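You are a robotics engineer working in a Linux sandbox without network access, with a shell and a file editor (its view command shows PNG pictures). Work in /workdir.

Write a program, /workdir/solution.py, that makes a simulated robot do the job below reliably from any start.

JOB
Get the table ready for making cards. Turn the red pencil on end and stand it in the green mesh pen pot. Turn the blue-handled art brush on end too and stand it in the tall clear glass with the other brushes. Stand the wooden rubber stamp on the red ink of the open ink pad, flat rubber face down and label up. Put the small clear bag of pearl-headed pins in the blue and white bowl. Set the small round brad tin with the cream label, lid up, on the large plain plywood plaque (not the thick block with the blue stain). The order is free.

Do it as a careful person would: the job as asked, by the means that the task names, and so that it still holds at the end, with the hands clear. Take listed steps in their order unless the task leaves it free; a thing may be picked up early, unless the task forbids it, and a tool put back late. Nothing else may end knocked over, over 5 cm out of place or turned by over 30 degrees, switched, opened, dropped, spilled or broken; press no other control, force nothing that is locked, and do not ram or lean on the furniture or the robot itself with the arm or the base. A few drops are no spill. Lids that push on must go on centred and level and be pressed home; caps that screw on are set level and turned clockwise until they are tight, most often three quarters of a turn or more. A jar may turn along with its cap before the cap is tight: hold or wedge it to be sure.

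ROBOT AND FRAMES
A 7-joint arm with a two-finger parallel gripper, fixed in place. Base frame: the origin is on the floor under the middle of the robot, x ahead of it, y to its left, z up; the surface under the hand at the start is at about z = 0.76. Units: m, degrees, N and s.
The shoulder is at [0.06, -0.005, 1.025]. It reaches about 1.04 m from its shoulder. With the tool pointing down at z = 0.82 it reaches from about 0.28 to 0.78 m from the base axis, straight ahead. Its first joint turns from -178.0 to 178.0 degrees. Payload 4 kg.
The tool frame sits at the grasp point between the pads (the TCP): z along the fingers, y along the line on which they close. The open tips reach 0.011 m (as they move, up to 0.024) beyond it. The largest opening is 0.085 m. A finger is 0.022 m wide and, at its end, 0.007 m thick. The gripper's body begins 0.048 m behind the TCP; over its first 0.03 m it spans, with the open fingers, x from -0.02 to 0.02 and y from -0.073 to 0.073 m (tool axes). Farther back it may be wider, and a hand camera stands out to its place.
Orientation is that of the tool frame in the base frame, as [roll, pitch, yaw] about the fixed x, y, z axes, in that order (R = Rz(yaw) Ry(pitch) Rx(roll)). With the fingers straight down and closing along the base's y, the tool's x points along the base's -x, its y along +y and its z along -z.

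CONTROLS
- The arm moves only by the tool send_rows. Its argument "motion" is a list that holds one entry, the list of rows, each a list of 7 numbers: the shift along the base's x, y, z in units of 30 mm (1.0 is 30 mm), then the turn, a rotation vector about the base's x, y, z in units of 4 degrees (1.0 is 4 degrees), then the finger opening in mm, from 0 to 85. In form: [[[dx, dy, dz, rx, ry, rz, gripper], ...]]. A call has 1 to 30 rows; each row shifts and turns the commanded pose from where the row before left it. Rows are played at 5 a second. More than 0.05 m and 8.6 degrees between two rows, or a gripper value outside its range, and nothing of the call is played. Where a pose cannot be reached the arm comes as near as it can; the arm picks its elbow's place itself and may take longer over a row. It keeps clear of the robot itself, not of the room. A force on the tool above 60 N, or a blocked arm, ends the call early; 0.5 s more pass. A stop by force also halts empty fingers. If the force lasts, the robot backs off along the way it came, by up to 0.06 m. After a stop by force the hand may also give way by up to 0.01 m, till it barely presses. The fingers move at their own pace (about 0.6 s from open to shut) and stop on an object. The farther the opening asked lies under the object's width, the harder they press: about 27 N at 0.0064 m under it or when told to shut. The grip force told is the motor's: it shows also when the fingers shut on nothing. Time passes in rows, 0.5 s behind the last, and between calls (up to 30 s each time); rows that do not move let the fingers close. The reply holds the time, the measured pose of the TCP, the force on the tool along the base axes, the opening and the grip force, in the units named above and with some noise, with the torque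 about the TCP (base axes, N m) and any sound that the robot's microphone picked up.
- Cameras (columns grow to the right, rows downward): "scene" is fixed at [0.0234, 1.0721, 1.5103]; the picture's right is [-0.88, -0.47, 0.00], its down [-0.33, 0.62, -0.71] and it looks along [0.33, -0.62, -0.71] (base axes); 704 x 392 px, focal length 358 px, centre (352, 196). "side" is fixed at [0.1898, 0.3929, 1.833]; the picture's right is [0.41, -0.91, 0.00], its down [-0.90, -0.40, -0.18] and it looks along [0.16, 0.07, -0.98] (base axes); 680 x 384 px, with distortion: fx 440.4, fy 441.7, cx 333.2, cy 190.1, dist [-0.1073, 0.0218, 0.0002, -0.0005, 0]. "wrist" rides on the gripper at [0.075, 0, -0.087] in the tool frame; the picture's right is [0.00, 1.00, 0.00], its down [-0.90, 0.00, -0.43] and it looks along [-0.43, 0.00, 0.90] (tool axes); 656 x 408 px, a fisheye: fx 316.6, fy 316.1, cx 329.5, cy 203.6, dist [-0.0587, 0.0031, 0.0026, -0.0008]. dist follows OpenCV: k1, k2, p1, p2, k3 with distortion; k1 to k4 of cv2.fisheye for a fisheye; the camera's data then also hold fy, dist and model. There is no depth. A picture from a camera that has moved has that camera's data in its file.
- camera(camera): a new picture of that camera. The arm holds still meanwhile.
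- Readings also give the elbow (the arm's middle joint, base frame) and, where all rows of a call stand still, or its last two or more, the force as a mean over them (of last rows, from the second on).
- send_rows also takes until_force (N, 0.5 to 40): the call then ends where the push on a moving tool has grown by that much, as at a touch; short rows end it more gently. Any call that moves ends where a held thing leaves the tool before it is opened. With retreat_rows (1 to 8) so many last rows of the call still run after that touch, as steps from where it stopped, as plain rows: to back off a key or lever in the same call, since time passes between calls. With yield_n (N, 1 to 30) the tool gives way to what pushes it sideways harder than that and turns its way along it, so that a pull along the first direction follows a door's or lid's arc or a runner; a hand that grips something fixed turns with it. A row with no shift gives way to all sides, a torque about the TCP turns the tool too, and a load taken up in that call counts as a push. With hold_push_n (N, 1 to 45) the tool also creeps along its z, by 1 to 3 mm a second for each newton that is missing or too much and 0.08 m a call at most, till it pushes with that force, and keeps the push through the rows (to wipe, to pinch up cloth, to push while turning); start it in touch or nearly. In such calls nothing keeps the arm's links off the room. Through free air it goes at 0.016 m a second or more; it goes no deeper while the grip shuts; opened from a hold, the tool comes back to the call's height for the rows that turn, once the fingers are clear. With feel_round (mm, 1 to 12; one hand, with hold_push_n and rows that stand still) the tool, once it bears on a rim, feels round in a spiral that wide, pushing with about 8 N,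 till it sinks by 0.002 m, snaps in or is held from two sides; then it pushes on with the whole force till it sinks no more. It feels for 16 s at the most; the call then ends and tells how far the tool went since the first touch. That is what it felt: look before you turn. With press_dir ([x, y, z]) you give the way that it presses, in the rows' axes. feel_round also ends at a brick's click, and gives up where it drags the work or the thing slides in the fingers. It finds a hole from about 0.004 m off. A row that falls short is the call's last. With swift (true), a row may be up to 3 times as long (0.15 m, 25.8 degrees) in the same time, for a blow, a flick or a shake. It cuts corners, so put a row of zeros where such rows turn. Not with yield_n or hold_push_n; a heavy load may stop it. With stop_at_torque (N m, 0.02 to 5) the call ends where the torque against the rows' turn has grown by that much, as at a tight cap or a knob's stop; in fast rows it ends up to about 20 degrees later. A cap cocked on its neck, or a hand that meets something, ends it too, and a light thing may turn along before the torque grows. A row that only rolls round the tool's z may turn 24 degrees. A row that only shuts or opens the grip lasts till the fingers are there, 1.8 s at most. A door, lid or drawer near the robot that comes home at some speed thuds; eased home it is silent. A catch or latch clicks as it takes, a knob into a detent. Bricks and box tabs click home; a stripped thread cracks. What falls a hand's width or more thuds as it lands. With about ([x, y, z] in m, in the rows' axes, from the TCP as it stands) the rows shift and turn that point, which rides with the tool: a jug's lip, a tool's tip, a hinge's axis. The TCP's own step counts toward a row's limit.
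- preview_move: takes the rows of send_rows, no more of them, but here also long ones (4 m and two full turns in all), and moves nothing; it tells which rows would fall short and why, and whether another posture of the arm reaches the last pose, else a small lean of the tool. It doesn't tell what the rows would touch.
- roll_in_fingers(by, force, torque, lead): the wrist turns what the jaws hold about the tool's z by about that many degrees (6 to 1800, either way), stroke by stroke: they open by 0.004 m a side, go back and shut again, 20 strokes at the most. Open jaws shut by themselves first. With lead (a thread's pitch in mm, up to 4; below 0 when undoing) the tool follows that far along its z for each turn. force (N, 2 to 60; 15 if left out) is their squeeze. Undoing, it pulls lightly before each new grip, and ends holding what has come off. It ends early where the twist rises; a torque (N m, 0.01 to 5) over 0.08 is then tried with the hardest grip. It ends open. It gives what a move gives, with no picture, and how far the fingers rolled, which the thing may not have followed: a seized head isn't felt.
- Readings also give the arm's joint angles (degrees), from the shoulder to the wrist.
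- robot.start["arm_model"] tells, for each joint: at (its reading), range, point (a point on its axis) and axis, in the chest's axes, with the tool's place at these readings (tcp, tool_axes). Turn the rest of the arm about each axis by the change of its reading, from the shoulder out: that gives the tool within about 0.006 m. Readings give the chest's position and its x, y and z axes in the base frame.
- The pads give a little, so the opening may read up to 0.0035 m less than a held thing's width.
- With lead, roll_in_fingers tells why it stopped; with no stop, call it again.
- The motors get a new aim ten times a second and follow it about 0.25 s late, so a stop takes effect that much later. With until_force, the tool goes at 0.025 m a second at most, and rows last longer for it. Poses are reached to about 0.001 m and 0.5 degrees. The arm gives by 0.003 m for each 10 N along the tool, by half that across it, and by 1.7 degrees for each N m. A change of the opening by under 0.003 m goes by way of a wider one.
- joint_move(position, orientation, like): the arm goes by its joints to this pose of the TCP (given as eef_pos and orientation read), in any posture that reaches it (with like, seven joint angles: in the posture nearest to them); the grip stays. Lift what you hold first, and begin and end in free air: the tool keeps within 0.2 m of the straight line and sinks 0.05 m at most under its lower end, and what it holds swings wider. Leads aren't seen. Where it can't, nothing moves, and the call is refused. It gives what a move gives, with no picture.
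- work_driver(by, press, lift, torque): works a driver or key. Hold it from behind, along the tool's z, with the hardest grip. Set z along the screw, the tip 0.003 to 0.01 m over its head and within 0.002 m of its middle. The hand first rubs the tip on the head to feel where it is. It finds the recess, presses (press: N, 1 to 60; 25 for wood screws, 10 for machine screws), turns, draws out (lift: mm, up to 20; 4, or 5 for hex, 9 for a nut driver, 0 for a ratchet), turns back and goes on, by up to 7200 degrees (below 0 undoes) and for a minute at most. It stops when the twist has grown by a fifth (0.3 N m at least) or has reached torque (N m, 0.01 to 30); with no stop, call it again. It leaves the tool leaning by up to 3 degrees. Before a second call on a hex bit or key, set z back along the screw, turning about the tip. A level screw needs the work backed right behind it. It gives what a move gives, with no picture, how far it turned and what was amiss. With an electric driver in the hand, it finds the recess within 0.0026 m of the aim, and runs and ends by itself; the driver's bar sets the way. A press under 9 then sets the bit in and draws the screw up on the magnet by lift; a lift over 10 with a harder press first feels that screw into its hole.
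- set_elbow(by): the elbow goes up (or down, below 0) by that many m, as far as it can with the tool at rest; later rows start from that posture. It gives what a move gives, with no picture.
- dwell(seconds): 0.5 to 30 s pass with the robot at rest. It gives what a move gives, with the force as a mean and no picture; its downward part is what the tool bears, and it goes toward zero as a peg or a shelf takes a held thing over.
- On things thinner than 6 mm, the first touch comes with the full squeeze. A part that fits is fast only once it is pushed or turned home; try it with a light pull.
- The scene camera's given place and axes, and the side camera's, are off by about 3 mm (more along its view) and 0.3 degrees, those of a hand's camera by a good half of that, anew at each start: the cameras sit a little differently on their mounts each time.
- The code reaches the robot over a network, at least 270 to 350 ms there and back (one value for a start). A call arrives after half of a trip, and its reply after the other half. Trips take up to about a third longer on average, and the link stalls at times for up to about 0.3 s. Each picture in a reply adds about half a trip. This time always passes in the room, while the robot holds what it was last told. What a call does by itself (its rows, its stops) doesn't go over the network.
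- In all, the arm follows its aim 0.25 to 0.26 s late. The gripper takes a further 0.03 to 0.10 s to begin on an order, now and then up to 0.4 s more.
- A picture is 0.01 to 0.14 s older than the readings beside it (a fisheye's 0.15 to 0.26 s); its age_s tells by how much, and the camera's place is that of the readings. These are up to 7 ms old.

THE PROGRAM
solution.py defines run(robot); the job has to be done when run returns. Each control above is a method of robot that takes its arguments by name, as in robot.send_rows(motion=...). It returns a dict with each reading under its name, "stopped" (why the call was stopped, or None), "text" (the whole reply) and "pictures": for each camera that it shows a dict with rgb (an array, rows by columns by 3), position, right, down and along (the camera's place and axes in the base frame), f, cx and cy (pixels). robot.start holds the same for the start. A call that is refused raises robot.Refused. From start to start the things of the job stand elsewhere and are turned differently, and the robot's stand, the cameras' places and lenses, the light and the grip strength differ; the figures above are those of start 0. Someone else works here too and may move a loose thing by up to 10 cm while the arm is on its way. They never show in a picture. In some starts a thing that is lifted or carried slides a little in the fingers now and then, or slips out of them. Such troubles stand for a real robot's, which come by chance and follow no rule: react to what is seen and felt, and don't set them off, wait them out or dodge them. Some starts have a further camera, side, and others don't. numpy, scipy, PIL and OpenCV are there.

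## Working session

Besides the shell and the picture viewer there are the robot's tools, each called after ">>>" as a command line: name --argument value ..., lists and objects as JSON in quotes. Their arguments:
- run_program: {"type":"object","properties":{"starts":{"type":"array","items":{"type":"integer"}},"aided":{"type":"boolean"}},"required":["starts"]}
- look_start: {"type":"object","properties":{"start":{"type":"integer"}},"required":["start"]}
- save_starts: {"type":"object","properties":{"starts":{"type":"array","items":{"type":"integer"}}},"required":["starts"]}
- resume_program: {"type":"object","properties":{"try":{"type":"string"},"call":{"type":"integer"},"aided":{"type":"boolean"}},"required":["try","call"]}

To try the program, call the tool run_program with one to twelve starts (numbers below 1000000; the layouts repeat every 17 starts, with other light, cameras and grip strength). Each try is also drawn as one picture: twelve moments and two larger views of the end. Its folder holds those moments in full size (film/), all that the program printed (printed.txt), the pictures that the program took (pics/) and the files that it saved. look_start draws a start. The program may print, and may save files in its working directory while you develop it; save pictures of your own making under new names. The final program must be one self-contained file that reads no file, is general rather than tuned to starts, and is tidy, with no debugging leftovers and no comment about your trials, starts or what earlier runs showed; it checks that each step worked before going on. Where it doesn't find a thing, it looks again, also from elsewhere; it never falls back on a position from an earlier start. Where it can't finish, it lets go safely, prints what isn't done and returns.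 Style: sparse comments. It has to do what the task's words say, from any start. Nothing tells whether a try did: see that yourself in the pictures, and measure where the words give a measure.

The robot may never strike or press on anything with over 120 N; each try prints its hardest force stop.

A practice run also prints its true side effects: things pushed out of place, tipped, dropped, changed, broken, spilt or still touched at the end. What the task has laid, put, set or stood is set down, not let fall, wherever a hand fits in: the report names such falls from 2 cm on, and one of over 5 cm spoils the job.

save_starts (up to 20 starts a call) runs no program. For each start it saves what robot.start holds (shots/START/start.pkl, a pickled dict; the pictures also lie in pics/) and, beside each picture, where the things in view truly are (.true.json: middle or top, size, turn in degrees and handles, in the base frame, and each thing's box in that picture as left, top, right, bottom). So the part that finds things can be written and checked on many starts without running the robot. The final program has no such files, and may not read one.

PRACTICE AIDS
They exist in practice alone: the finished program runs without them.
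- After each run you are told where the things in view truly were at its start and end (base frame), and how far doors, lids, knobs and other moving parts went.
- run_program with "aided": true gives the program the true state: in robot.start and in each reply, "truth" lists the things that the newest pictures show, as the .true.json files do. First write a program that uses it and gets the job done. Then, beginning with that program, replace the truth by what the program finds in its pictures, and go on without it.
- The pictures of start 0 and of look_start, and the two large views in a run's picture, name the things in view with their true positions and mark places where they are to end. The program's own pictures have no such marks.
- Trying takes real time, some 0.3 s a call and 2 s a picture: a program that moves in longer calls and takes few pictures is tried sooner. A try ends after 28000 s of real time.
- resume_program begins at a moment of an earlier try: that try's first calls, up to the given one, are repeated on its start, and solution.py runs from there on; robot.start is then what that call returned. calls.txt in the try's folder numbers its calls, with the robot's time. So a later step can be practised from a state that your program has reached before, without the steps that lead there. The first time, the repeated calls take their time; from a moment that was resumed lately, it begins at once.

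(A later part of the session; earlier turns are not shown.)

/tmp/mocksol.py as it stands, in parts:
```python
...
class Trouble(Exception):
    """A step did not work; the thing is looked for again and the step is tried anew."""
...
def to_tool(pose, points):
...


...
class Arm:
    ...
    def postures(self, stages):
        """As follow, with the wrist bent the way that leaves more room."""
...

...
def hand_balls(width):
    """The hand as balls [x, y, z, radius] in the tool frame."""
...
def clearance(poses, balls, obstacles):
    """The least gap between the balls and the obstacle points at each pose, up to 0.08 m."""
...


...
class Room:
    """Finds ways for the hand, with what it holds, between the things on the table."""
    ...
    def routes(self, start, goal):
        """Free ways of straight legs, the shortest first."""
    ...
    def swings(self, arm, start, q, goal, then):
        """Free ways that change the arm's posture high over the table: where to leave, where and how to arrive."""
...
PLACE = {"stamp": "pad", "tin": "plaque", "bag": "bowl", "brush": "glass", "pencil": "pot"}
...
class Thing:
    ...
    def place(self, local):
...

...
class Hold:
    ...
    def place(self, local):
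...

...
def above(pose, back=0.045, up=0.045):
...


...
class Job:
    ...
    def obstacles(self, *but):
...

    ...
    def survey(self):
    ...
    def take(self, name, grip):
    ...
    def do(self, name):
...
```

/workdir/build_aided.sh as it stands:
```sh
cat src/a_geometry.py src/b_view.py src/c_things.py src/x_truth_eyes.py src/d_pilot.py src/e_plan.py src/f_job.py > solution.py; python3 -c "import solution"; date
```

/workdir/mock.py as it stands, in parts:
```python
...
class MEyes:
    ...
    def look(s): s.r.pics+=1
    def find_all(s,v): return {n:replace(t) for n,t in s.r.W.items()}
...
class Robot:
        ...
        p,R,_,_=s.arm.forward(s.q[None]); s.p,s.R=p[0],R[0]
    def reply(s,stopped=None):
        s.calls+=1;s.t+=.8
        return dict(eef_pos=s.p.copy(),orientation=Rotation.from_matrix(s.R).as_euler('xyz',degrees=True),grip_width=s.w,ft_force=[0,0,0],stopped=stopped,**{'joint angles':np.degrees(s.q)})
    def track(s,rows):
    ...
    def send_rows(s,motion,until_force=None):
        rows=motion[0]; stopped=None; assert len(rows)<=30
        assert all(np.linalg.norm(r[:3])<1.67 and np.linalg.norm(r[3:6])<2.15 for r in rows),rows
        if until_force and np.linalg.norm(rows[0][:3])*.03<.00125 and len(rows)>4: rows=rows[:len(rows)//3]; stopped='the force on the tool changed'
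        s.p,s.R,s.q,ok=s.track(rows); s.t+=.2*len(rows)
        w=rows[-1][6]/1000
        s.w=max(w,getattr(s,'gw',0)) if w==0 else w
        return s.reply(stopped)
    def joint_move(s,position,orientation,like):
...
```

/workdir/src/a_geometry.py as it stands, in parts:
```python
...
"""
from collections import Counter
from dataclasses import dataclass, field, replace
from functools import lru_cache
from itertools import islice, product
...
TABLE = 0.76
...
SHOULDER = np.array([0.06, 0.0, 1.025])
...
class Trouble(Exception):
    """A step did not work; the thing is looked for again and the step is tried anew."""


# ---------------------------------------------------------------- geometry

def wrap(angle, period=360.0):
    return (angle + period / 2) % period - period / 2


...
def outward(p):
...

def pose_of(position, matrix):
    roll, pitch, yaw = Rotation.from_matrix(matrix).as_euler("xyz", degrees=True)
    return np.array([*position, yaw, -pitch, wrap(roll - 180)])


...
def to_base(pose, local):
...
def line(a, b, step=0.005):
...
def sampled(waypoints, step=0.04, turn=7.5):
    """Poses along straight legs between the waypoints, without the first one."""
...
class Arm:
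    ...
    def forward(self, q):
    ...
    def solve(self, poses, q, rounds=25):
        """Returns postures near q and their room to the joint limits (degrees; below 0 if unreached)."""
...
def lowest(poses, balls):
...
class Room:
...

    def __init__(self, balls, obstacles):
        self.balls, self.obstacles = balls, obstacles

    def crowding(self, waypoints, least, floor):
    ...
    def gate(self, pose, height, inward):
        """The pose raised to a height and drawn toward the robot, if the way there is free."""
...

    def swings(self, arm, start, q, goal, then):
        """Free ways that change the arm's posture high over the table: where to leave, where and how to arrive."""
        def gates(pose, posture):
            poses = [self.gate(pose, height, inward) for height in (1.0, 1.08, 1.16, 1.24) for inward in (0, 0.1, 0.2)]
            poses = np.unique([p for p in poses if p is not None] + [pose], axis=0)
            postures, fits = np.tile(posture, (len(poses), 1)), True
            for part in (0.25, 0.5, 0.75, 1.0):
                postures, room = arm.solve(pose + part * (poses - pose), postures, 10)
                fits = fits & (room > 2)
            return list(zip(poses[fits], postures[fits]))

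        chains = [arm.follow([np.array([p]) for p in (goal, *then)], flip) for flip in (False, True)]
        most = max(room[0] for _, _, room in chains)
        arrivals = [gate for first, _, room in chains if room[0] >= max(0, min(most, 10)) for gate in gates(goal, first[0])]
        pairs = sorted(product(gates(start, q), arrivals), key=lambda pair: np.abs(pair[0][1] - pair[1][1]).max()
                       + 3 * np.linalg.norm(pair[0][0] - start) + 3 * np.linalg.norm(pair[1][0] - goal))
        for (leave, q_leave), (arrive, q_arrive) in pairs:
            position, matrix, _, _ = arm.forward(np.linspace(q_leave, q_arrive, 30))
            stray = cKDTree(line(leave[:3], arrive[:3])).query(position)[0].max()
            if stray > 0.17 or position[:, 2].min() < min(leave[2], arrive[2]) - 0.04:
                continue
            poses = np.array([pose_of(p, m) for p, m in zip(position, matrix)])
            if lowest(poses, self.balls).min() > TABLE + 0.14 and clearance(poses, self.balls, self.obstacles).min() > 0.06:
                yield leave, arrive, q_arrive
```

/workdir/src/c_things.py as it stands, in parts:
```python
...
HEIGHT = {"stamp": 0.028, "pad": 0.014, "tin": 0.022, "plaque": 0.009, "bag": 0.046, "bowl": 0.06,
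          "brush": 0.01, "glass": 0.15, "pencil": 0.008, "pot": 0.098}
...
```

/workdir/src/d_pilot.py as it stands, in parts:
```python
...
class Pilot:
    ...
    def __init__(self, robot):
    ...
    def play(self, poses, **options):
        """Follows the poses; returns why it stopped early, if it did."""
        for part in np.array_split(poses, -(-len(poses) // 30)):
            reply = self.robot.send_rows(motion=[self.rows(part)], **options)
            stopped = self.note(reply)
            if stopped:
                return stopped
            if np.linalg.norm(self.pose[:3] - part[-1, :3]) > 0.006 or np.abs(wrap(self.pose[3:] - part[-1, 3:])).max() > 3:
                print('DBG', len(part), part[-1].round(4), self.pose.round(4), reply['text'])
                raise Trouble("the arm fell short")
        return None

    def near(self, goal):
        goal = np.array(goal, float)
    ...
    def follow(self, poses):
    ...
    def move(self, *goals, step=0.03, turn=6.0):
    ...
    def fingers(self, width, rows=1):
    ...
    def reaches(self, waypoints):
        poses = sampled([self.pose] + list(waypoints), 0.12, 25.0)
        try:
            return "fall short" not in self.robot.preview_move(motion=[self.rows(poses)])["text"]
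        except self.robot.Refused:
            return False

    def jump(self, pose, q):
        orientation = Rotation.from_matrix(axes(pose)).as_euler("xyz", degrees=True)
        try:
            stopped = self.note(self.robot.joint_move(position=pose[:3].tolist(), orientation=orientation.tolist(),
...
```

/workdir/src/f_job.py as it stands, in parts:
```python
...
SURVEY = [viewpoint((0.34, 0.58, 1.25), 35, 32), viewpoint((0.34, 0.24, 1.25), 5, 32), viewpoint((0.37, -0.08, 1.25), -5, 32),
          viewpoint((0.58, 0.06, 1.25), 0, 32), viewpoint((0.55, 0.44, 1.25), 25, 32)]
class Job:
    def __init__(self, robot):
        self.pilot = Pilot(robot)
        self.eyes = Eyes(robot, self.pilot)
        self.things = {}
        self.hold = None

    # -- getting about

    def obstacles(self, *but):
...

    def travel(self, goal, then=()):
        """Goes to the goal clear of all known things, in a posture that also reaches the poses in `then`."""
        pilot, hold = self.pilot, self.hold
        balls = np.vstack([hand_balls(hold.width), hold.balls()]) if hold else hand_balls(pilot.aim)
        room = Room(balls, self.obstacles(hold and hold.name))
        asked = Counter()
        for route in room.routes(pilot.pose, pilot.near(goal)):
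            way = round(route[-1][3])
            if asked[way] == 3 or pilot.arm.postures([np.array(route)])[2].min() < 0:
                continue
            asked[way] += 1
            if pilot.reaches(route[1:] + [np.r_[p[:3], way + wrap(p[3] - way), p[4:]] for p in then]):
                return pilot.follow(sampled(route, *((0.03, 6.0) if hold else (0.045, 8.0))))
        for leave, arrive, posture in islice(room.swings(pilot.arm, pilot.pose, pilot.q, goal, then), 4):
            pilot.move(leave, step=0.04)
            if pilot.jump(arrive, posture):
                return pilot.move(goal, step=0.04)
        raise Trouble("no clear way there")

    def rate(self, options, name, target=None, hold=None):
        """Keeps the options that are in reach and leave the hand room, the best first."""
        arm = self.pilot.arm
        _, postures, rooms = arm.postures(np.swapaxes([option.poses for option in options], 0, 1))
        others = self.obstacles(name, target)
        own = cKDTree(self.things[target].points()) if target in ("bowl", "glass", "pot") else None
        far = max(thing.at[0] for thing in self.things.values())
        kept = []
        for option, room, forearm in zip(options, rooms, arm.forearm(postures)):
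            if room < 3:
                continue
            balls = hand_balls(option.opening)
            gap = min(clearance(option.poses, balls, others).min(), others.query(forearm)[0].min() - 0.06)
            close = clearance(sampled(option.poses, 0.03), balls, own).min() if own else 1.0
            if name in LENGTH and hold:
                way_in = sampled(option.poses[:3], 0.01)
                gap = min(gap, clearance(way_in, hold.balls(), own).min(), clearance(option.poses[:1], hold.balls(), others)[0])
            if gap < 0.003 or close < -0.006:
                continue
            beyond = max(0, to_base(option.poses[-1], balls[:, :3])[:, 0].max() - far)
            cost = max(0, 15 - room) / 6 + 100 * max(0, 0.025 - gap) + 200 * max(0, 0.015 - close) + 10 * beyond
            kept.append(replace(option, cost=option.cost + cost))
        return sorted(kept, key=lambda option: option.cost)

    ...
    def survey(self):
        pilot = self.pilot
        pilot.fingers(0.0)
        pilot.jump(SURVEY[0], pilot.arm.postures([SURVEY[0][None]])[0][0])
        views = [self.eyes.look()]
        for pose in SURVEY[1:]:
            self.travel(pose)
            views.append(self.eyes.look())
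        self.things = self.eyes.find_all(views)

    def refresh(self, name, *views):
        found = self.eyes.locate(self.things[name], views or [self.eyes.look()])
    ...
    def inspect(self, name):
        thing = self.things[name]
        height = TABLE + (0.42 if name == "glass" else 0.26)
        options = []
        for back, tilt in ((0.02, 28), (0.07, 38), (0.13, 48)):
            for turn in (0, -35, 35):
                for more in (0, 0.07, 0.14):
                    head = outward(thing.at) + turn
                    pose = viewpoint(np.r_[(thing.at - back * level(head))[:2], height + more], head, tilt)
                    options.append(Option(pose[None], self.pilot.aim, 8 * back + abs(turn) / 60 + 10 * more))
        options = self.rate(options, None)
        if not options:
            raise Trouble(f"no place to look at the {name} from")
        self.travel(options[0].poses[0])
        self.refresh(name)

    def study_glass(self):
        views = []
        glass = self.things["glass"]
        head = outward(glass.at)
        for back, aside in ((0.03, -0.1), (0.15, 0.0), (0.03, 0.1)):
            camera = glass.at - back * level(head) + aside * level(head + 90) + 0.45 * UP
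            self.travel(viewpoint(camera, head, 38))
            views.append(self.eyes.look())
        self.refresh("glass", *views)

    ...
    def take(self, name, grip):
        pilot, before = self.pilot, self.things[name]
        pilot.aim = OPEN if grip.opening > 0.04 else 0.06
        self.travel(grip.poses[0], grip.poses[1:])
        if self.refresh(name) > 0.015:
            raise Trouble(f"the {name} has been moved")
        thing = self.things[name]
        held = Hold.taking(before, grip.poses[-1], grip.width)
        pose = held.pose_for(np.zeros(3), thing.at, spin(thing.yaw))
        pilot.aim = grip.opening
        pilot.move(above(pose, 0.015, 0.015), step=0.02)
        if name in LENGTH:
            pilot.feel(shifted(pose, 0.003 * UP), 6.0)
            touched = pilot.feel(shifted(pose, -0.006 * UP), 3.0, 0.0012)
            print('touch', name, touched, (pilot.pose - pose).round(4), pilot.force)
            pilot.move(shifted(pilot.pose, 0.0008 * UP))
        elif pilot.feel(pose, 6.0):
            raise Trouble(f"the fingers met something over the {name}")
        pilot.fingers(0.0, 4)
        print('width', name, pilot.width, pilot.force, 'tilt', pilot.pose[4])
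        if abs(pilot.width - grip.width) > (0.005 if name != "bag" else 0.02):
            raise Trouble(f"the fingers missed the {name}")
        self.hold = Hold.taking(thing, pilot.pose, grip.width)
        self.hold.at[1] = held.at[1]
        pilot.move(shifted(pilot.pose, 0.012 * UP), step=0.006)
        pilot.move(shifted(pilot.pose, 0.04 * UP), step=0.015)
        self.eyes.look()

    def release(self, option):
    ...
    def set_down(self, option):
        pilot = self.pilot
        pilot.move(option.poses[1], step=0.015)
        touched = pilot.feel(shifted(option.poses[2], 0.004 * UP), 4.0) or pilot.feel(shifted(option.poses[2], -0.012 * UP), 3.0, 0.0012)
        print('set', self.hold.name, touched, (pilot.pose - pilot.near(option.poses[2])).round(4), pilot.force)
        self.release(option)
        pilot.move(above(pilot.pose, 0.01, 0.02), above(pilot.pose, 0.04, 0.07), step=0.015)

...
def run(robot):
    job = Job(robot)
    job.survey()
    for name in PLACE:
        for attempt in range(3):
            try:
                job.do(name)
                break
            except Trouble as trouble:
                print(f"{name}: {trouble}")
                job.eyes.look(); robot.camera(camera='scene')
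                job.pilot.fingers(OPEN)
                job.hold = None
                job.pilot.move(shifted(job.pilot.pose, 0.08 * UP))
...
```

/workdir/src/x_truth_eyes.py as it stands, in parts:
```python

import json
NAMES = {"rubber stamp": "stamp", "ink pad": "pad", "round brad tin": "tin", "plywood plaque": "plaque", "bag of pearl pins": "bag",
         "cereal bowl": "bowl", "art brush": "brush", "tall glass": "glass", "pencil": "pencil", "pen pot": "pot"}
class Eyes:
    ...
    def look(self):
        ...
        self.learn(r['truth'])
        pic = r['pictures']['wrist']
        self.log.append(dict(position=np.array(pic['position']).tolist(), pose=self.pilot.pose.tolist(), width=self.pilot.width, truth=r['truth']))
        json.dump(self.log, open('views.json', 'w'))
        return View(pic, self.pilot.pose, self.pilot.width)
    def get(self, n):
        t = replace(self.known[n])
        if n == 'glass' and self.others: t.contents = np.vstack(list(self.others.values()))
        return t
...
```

>>> run_program --starts '[1]' --aided true

```text
start 1: the program ran to its end; ended at 36 s after 18 calls; force stops 0; side effects: none; picture: runs/009_start1/film.png
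truly, at the start (base frame, m): pencil middle [0.249, 0.319, 0.764], turned 161.0 degrees; pen pot middle [0.463, 0.382, 0.809], turned 179.0 degrees; art brush middle [0.394, 0.182, 0.765], turned 85.0 degrees; tall glass middle [0.53, 0.155, 0.835], turned -138.0 degrees; rubber stamp middle [0.635, 0.406, 0.774], turned 28.0 degrees; ink pad top [0.762, 0.323, 0.774], turned -58.0 degrees; bag of pearl pins middle [0.494, 0.523, 0.783], turned 30.0 degrees; cereal bowl middle [0.406, 0.78, 0.79], turned -169.0 degrees; round brad tin middle [0.606, 0.522, 0.769], turned -138.0 degrees; plywood plaque middle [0.213, 0.427, 0.764], turned 86.0 degrees; art brush middle [0.519, 0.137, 0.886], turned -120.0 degrees; art brush middle [0.531, 0.133, 0.886], turned -89.0 degrees; art brush middle [0.55, 0.153, 0.884], turned -44.0 degrees
truly, at the end (base frame, m): pencil middle [0.249, 0.319, 0.764], turned 161.0 degrees; pen pot middle [0.463, 0.382, 0.809], turned 179.0 degrees; art brush middle [0.394, 0.182, 0.765], turned 85.0 degrees; tall glass middle [0.53, 0.155, 0.835], turned -138.0 degrees; rubber stamp middle [0.635, 0.406, 0.774], turned 28.0 degrees; ink pad top [0.762, 0.323, 0.774], turned -58.0 degrees; bag of pearl pins middle [0.494, 0.523, 0.783], turned 30.0 degrees; cereal bowl middle [0.406, 0.78, 0.79], turned -169.0 degrees; round brad tin middle [0.606, 0.522, 0.769], turned -138.0 degrees; plywood plaque middle [0.213, 0.427, 0.764], turned 86.0 degrees; art brush middle [0.519, 0.137, 0.886], turned -120.0 degrees; art brush middle [0.531, 0.133, 0.886], turned -89.0 degrees; art brush middle [0.55, 0.153, 0.884], turned -44.0 degrees
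[0.3841, 0.2527, 1.1667]
y -0.27 5.2 [0.3824, -0.0173, 1.1671] [180.0, 0.0, 180.0] None []
still 7.0 [0.3823, -0.0183, 1.1673] [180.0, 0.0, 180.0] None []
y +0.27 9.9 [0.3873, 0.2497, 1.1665] [180.0, 0.0, 180.0] None []
still 11.7 [0.3875, 0.2506, 1.1666] [180.0, 0.0, 180.0] None []
y -0.27 with still 14.1 [0.3843, -0.0169, 1.1667] [180.0, 0.0, 180.0] None []
still 15.2 [0.3844, -0.0167, 1.1667] [180.0, 0.0, 180.0] None []
x +0.63 18.4 [0.6268, -0.0132, 1.1658] [-180.0, 0.3, -180.0] None ['out of reach, approached as far as the arm can: row 6 (row 6: joint 6, 7 at its end (1 is at the shoulder); short by 0.028 m and 0.0 degrees)']
still 19.5 [0.6268, -0.0132, 1.1658] [-180.0, 0.3, -180.0] None []
x -0.18 21.6 [0.4432, -0.0129, 1.1655] [-180.0, 0.4, 179.9] None []
still 22.7 [0.4439, -0.0129, 1.1653] [-180.0, 0.3, 180.0] None []
x -0.18 25.7 [0.2644, -0.0149, 1.1652] [-180.0, 0.5, 179.9] None []
still 26.9 [0.2647, -0.0147, 1.1652] [-180.0, 0.3, 180.0] None []
yaw +240 29.5 [0.2672, -0.0144, 1.1637] [179.9, 0.4, -116.1] None ['out of reach, approached as far as the arm can: row 9 (row 9: joint 6, 7 at its end (1 is at the shoulder); short by 0.001 m and 8.0 degrees)']
still 30.6 [0.267, -0.0142, 1.1639] [179.9, 0.3, -116.2] None []
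yaw +240 31.6 [0.2671, -0.0144, 1.1628] [179.9, 0.3, -115.7] None ['out of reach, approached as far as the arm can: row 1 (row 1: joint 6, 7 at its end (1 is at the shoulder); short by 0.0 m and 8.0 degrees)']
still 32.7 [0.2671, -0.0145, 1.1628] [179.9, 0.3, -115.7] None []
yaw -40 34.6 [0.2666, -0.0147, 1.1629] [-179.9, 0.0, -155.9] None []
still 35.6 [0.2666, -0.0147, 1.163] [-179.9, 0.1, -155.7] None []
```

```bash
cd /workdir && export OMP_NUM_THREADS=1 OPENBLAS_NUM_THREADS=1 && python3 - <<'E'
s=open('/workdir/src/d_pilot.py').read()
a=s.index("            if np.linalg.norm(self.pose[:3] - part"); b=s.index("        return None\n\n    def near")
s=s[:a]+'''            if "out of reach" in reply["text"] or np.linalg.norm(self.pose[:3] - part[-1, :3]) > 0.02:
                print('DBG', len(part), part[-1].round(4), self.pose.round(4), reply['text'])
                raise Trouble("the arm fell short")
'''+s[b:]
open('/workdir/src/d_pilot.py','w').write(s)
s=open('mock.py').read()
s=s.replace("def reply(s,stopped=None):","def reply(s,stopped=None,ok=True):").replace("return dict(eef_pos=","return dict(text='' if ok else 'out of reach',eef_pos=").replace("return s.reply(stopped)","return s.reply(stopped,ok)")
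open('mock.py','w').write(s)
E
cat > dbg.py <<'E'
import sys
from mock import *
k=int(sys.argv[1])
r=Robot(k); job=Job(r); r.job=job; take=job.take
def tk(name,grip): r.gw=grip.width; take(name,grip)
job.take=tk
tr=job.travel
def trav(goal,then=()):
    try: return tr(goal,then)
    except Trouble as e:
        p=job.pilot; hold=job.hold
        print('FAIL',e,'from',p.pose,'q',np.degrees(p.q).round(),'goal',goal)
        balls = np.vstack([hand_balls(hold.width), hold.balls()]) if hold else hand_balls(p.aim)
        room = Room(balls, job.obstacles(hold and hold.name))
        R=room.routes(p.pose,p.near(goal)); print(len(R),'routes', [ (round(x[-1][3]), p.arm.postures([np.array(x)])[2].min().round()) for x in R[:10]])
        print('goal postures',[[np.degrees(a[0]).round(),a[2].round()] for a in [p.arm.follow([np.array([g]) for g in (goal,*then)],f) for f in (0,1)]])
        print('gap',clearance(np.array([p.pose,goal]),balls,room.obstacles))
        print(len(list(room.swings(p.arm,p.pose,p.q,goal,then))),'swings')
        raise
job.travel=trav
job.survey()
with contextlib.redirect_stdout(sys.stdout):
  for n in PLACE:
    try: job.do(n)
    except Trouble as e: print(n,e); break
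E
for k in 6 14 16; do python3 dbg.py $k | grep -A5 FAIL; done
```

```text
FAIL no clear way there from [ 0.172  0.179  1.048 15.76  28.     0.   ] q [ 149.   63.  160.  130.  147.  -86. -151.] goal [  0.225   0.289   0.861 265.     48.      0.   ]
73 routes [(-95, np.float64(16.0)), (-95, np.float64(2.0)), (-95, np.float64(2.0)), (-95, np.float64(2.0)), (-95, np.float64(-1.0)), (-95, np.float64(-1.0)), (-95, np.float64(-1.0)), (-95, np.float64(10.0)), (-95, np.float64(10.0)), (-95, np.float64(10.0))]
goal postures [[array([[  83.,   52.,   23.,   84.,   -0.,   91., -156.]]), array([19.])], [array([[  58.,   54.,  -22.,   83., -158.,  -96.,   -2.]]), array([17.])]]
gap [0.08 0.08]
0 swings
pencil no clear way there
FAIL no clear way there from [ 0.219  0.166  1.048 46.325 28.     0.   ] q [  -4.  -36.  -16.  133.  151.  -61. -136.] goal [  0.28    0.292   0.861 252.     48.      0.   ]
73 routes [(-108, np.float64(12.0)), (-108, np.float64(-1.0)), (-108, np.float64(-1.0)), (-108, np.float64(-1.0)), (-108, np.float64(-1.0)), (-108, np.float64(-1.0)), (-108, np.float64(-1.0)), (-108, np.float64(2.0)), (-108, np.float64(2.0)), (-108, np.float64(2.0))]
goal postures [[array([[  73.,   56.,   25.,   75.,   -4.,   98., -157.]]), array([18.])], [array([[  49.,   58.,  -23.,   74., -159., -102.,   -4.]]), array([15.])]]
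gap [0.08 0.08]
0 swings
pencil no clear way there
FAIL the arm fell short from [ 0.297 -0.054  0.995 15.21  35.364  0.   ] q [ 45. -49.  39. 144.  35.  44. -11.] goal [ 0.303 -0.136  0.854 71.    55.     0.   ]
73 routes [(71, np.float64(2.0)), (71, np.float64(2.0)), (71, np.float64(2.0)), (71, np.float64(2.0)), (71, np.float64(2.0)), (71, np.float64(2.0)), (71, np.float64(2.0)), (71, np.float64(-1.0)), (71, np.float64(-1.0)), (71, np.float64(-1.0))]
goal postures [[array([[-79.,  46., -17., 114., -27.,  66., 155.]]), array([20.])], [array([[-67.,  45.,   0., 114., 145., -72., -15.]]), array([22.])]]
gap [0.08  0.078]
62 swings
brush the arm fell short
```

```bash
cd /workdir && export OMP_NUM_THREADS=1 OPENBLAS_NUM_THREADS=1 && python3 - <<'E'
s=open('src/a_geometry.py').read()
s=s.replace('''def pose_of(position, matrix):
    roll, pitch, yaw = Rotation.from_matrix(matrix).as_euler("xyz", degrees=True)
    return np.array([*position, yaw, -pitch, wrap(roll - 180)])
''','''def pose_of(position, matrix):
    roll, pitch, yaw = Rotation.from_matrix(matrix).as_euler("xyz", degrees=True).T
    return np.concatenate([position, np.stack([yaw, -pitch, wrap(roll - 180)], -1)], -1)
''')
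a=s.index("    def swings(self")
s=s[:a]+'''    def gates(self, arm, pose, q):
        """Poses high over the given one from which the arm reaches it in a straight line, with their postures."""
        poses = [self.gate(pose, height, inward) for height in (1.0, 1.08, 1.16, 1.24) for inward in (0, 0.1, 0.2)]
        poses = np.unique([p for p in poses if p is not None] + [pose], axis=0)
        postures, fits = np.tile(q, (len(poses), 1)), True
        for part in (0.25, 0.5, 0.75, 1.0):
            postures, room = arm.solve(pose + part * (poses - pose), postures, 10)
            fits = fits & (room > 2)
        fits |= (poses == pose).all(1)
        return list(zip(poses[fits], postures[fits]))

    def legs(self, arm, corners):
        """Cuts a way through the postures into nearly straight joint moves; None unless it is high and free."""
        legs = []
        for a, b in zip(corners[:-1], corners[1:]):
            postures = np.linspace(a, b, 31)
            poses = pose_of(*arm.forward(postures)[:2])
            x, _, z = to_base(poses, self.balls[:, :3]).T
            if (lowest(poses, self.balls).min() < TABLE + 0.14 or x[z < 1.25].max(initial=0) > self.far + 0.08
                    or poses[:, 0].min() < 0.1 or clearance(poses, self.balls, self.obstacles).min() < 0.06):
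                return None
            for count in (1, 2, 3, 5, 6):
                parts = [poses[i:i + 30 // count + 1, :3] for i in range(0, 30, 30 // count)]
                if all(cKDTree(line(p[0], p[-1])).query(p)[0].max() < 0.16
                       and p[:, 2].min() > min(p[0, 2], p[-1, 2]) - 0.035 for p in parts):
                    break
            legs += list(zip(poses, postures))[30 // count::30 // count]
        return legs

    def swings(self, arm, start, q, goal, then):
        """Free ways that change the arm's posture high over the table: where to leave, and the joint moves."""
        chains = [arm.follow([np.array([p]) for p in (goal, *then)], flip) for flip in (False, True)]
        enough = np.clip(max(room[0] for _, _, room in chains), 0, 10)
        arrivals = [gate for first, _, room in chains if room[0] >= enough for gate in self.gates(arm, goal, first[0])]
        pairs = sorted(product(self.gates(arm, start, q), arrivals),
                       key=lambda pair: np.abs(pair[0][1] - pair[1][1]).max()
                       + 3 * np.linalg.norm(pair[0][0] - start) + 3 * np.linalg.norm(pair[1][0] - goal))
        for straighten, ((leave, first), (_, last)) in product((False, True), pairs):
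            folded = np.radians([np.clip(outward(leave), 0, 40), -15, 0, 125])
            between = [np.r_[folded, p[4], np.copysign(0.2, p[5]), p[6]] for p in (first, last)] if straighten else []
            legs = self.legs(arm, [first, *between, last])
            if legs:
                yield leave, legs
'''
s=s.replace('''    def __init__(self, balls, obstacles):
        self.balls, self.obstacles = balls, obstacles
''','''    def __init__(self, balls, obstacles, far):
        self.balls, self.obstacles, self.far = balls, obstacles, far
''')
open('src/a_geometry.py','w').write(s)

s=open('src/f_job.py').read()
a=s.index("    def travel(self"); b=s.index("    def rate(self")
s=s[:a]+'''    def head_for(self, goal, then):
        """One attempt to reach the goal: by straight legs if the joints allow it, else by a change of posture."""
        pilot, hold = self.pilot, self.hold
        balls = np.vstack([hand_balls(hold.width), hold.balls()]) if hold else hand_balls(pilot.aim)
        room = Room(balls, self.obstacles(hold and hold.name), self.far)
        pace = (0.03, 6.0) if hold else (0.045, 8.0)
        asked = Counter()
        for route in room.routes(pilot.pose, pilot.near(goal)):
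            way = round(route[-1][3])
            if asked[way] == 3 or pilot.arm.postures([np.array(route)])[2].min() < 0:
                continue
            asked[way] += 1
            if pilot.reaches(route[1:] + [np.r_[p[:3], way + wrap(p[3] - way), p[4:]] for p in then]):
                return pilot.follow(sampled(route, *pace))
        for leave, legs in islice(room.swings(pilot.arm, pilot.pose, pilot.q, goal, then), 8):
            if pilot.reaches([pilot.near(leave)]):
                pilot.move(leave, step=pace[0])
                for pose, posture in legs:
                    pilot.jump(pose, posture)
                return pilot.move(goal, step=pace[0])
        raise Trouble("no clear way there")

    def travel(self, goal, then=()):
        """Goes to the goal clear of all known things, in a posture that also reaches the poses in `then`."""
        for _ in range(3):
            with suppress(FellShort):
                return self.head_for(goal, then)
        raise Trouble("the arm does not get there")

'''+s[b:]
s=s.replace("        far = max(thing.at[0] for thing in self.things.values())\n","").replace(".max() - far)",".max() - self.far)")
s=s.replace("        self.hold = None\n\n    # -- getting","        self.hold = None\n        self.far = 0.6\n\n    # -- getting")
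s=s.replace("        self.things = self.eyes.find_all(views)\n","        self.things = self.eyes.find_all(views)\n        self.far = max(self.far, *(thing.at[0] for thing in self.things.values()))\n")
s=s.replace("        pilot.jump(SURVEY[0], pilot.arm.postures([SURVEY[0][None]])[0][0])\n        views = [self.eyes.look()]\n        for pose in SURVEY[1:]:","        views = []\n        for pose in SURVEY:")
s=s.replace("for back, tilt in ((0.02, 28), (0.07, 38), (0.13, 48)):","near = np.linalg.norm(thing.at[:2] - SHOULDER[:2]) < 0.4\n        for back, tilt in ((-0.02, 15) if near else (0.02, 28), (0.07, 38), (0.13, 48)):")
s=s.replace("8 * back + abs(turn)","8 * abs(back) + abs(turn)")
open('src/f_job.py','w').write(s)

s=open('src/a_geometry.py').read()
s=s.replace("from collections import Counter\n","from collections import Counter\nfrom contextlib import suppress\n")
s=s.replace('''is tried anew."""
''','''is tried anew."""


class FellShort(Trouble):
    """The arm's joints did not allow a move."""
''')
open('src/a_geometry.py','w').write(s)
s=open('src/d_pilot.py').read()
s=s.replace('raise Trouble("the arm fell short")','raise FellShort("the arm fell short")')
s=s.replace('''        except self.robot.Refused:
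            return False
        if stopped:
            raise Trouble(f"a move was stopped ({stopped})")
        return True
''','''        except self.robot.Refused as refusal:
            print('DBG refused', refusal)
            raise FellShort("a change of posture was refused") from refusal
        if stopped:
            raise Trouble(f"a move was stopped ({stopped})")
''')
open('src/d_pilot.py','w').write(s)
E
sed -i 's/job.obstacles(hold and hold.name))/job.obstacles(hold and hold.name),job.far)/' dbg.py
timeout 560 python3 mock.py 0 34
```

```text
1 t=238 calls=101 prev=42 pics=42 jumps=1 cpu=12 ['brush'] ['st1.12', 'ti0.0', 'ba2.3', 'br0.86', 'pe2.41'] []
0 t=228 calls=99 prev=33 pics=42 jumps=0 cpu=13 ['brush'] ['st0.69', 'ti0.3', 'ba3.95', 'br4.45', 'pe0.71'] []
2 t=206 calls=85 prev=37 pics=39 jumps=0 cpu=10 [] ['st0.5', 'ti0.34', 'ba1.98', 'br0.91', 'pe0.08'] []
3 t=238 calls=102 prev=38 pics=42 jumps=2 cpu=11 ['brush'] ['st0.55', 'ti0.0', 'ba1.97', 'br1.18', 'pe0.08'] []
4 t=230 calls=100 prev=31 pics=42 jumps=1 cpu=12 ['brush'] ['st2.87', 'ti0.0', 'ba2.41', 'br1.0', 'pe1.75'] []
5 t=228 calls=100 prev=30 pics=42 jumps=1 cpu=13 ['brush'] ['st1.2', 'ti0.45', 'ba2.56', 'br1.55', 'pe0.28'] []
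7 t=198 calls=84 prev=29 pics=39 jumps=0 cpu=8 [] ['st0.67', 'ti0.18', 'ba2.57', 'br0.88', 'pe0.28'] []
6 t=226 calls=100 prev=37 pics=42 jumps=2 cpu=11 ['brush'] ['st0.57', 'ti0.0', 'ba4.59', 'br1.16', 'pe0.28'] []
9 t=224 calls=98 prev=32 pics=42 jumps=0 cpu=11 ['brush'] ['st1.24', 'ti0.18', 'ba2.29', 'br0.85', 'pe0.08'] []
10 t=254 calls=114 prev=35 pics=45 jumps=0 cpu=13 ['brush', 'pencil'] ['st1.27', 'ti0.1', 'ba2.33', 'br0.86', 'pe0.28'] []
11 t=258 calls=105 prev=52 pics=42 jumps=3 cpu=11 ['pencil'] ['st1.14', 'ti0.18', 'ba4.41', 'br1.17', 'pe0.58'] []
12 t=212 calls=97 prev=29 pics=42 jumps=0 cpu=10 ['brush'] ['st0.76', 'ti0.12', 'ba1.88', 'br1.14', 'pe0.08'] []
13 t=205 calls=85 prev=31 pics=39 jumps=0 cpu=9 [] ['st0.91', 'ti0.0', 'ba2.33', 'br3.84', 'pe1.0'] []
14 t=229 calls=102 prev=42 pics=42 jumps=3 cpu=10 ['brush'] ['st1.18', 'ti0.0', 'ba2.5', 'br1.19', 'pe0.28'] []
15 t=265 calls=113 prev=36 pics=45 jumps=-1 cpu=11 ['brush', 'pencil'] ['st3.51', 'ti0.0', 'ba1.98', 'br4.29', 'pe0.28'] []
16 t=226 calls=98 prev=34 pics=42 jumps=1 cpu=9 ['brush'] ['st2.14', 'ti0.0', 'ba1.98', 'br2.31', 'pe0.08'] []
8 t=195 calls=83 prev=27 pics=39 jumps=0 cpu=90 [] ['st1.3', 'ti0.0', 'ba2.73', 'br4.58', 'pe0.21'] []
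17 t=205 calls=89 prev=31 pics=38 jumps=0 cpu=14 ['brush'] ['st1.64', 'ti0.22', 'br1.26', 'pe0.08'] ['bag: no grip on the bag']
18 t=228 calls=99 prev=33 pics=42 jumps=0 cpu=12 ['brush'] ['st1.68', 'ti0.0', 'ba2.48', 'br1.35', 'pe0.08'] []
19 t=235 calls=100 prev=33 pics=42 jumps=0 cpu=11 ['pencil'] ['st0.87', 'ti0.2', 'ba2.91', 'br0.89', 'pe0.08'] []
20 t=219 calls=97 prev=32 pics=42 jumps=0 cpu=10 ['brush'] ['st1.06', 'ti0.0', 'ba1.97', 'br1.02', 'pe0.08'] []
21 t=262 calls=106 prev=41 pics=42 jumps=5 cpu=9 ['brush'] ['st1.7', 'ti0.0', 'ba1.98', 'br1.26', 'pe0.08'] []
22 t=194 calls=83 prev=26 pics=39 jumps=0 cpu=8 [] ['st1.6', 'ti0.34', 'ba2.85', 'br0.9', 'pe0.08'] []
23 t=193 calls=82 prev=29 pics=39 jumps=0 cpu=7 [] ['st1.06', 'ti0.0', 'ba2.37', 'br1.23', 'pe0.35'] []
24 t=200 calls=84 prev=29 pics=39 jumps=0 cpu=7 [] ['st1.2', 'ti0.18', 'ba2.56', 'br2.34', 'pe0.85'] []
25 t=228 calls=97 prev=34 pics=42 jumps=0 cpu=9 ['bag'] ['st1.22', 'ti0.0', 'ba1.97', 'br0.88', 'pe0.08'] []
26 t=166 calls=73 prev=24 pics=35 jumps=0 cpu=17 [] ['st2.0', 'ba2.92', 'br1.06', 'pe1.42'] ['tin: no grip on the tin']
27 t=196 calls=84 prev=29 pics=39 jumps=0 cpu=9 [] ['st2.0', 'ti0.1', 'ba3.57', 'br0.94', 'pe2.04'] []
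28 t=230 calls=91 prev=45 pics=39 jumps=4 cpu=9 [] ['st0.64', 'ti0.18', 'ba2.48', 'br1.74', 'pe0.08'] []
29 t=225 calls=92 prev=41 pics=39 jumps=7 cpu=9 [] ['st2.4', 'ti0.0', 'ba1.87', 'br1.08', 'pe0.08'] []
31 t=196 calls=83 prev=28 pics=39 jumps=0 cpu=9 [] ['st0.44', 'ti0.0', 'ba4.56', 'br0.86', 'pe0.28'] []
30 t=229 calls=99 prev=32 pics=42 jumps=0 cpu=11 ['brush'] ['st0.66', 'ti0.0', 'ba2.94', 'br0.96', 'pe1.0'] []
33 t=185 calls=81 prev=23 pics=39 jumps=-1 cpu=6 [] ['st0.52', 'ti0.0', 'ba2.57', 'br0.9', 'pe0.36'] []
32 t=263 calls=111 prev=35 pics=45 jumps=-1 cpu=10 ['stamp', 'brush'] ['st0.7', 'ti0.18', 'ba1.97', 'br1.45', 'pe0.08'] []
```

```bash
cd /workdir && export OMP_NUM_THREADS=1 OPENBLAS_NUM_THREADS=1 && python3 - <<'E'
s=open('src/x_truth_eyes.py').read()
s=s.replace("truth=r['truth']))","truth=r['truth'], hold=h and dict(name=h.name, at=h.at.tolist(), matrix=h.matrix.tolist()), tag=sys._getframe(1).f_code.co_name + '/' + sys._getframe(2).f_code.co_name, pic={k: np.array(v).tolist() for k, v in pic.items() if k != 'rgb'}))")
s=s.replace("        pic = r['pictures']['wrist']\n","        pic = r['pictures']['wrist']\n        h = self.job.hold\n        for t in r['truth']:\n            if h and NAMES.get(t['name']) == h.name and 'centre' in t:\n                d = to_tool(self.pilot.pose, np.array(t['centre'])) - h.place(np.array([0, 0, HEIGHT[h.name] / 2]))\n                if .0045 < np.linalg.norm(d) < .06 and not (h.name == 'brush' and np.linalg.norm(d) > .02): print('SLIDE', len(self.log), h.name, d.round(4), t['tilt'], self.pilot.width)\n")
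s=s.replace("import json","import json, sys\nnp.set_printoptions(suppress=True, linewidth=200)")
open('src/x_truth_eyes.py','w').write(s)
s=open('src/f_job.py').read()
s=s.replace("    job = Job(robot)\n","    job = Job(robot)\n    job.eyes.job = job\n")
s=s.replace("        pilot.fingers(0.0, 4)\n        print('width'","        self.eyes.look()\n        pilot.fingers(0.0, 4)\n        print('width'")
s=s.replace("        self.release(option)\n        pilot.move(above(pilot.pose, 0.01, 0.02)","        self.eyes.look()\n        self.release(option)\n        pilot.move(above(pilot.pose, 0.01, 0.02)")
s=s.replace("name, touched,","name, bool(touched),").replace("self.hold.name, touched","self.hold.name, bool(touched)").replace("hold.name, touched","hold.name, bool(touched)")
open('src/f_job.py','w').write(s)
E
sh build_aided.sh
```

```text
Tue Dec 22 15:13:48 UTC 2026
```

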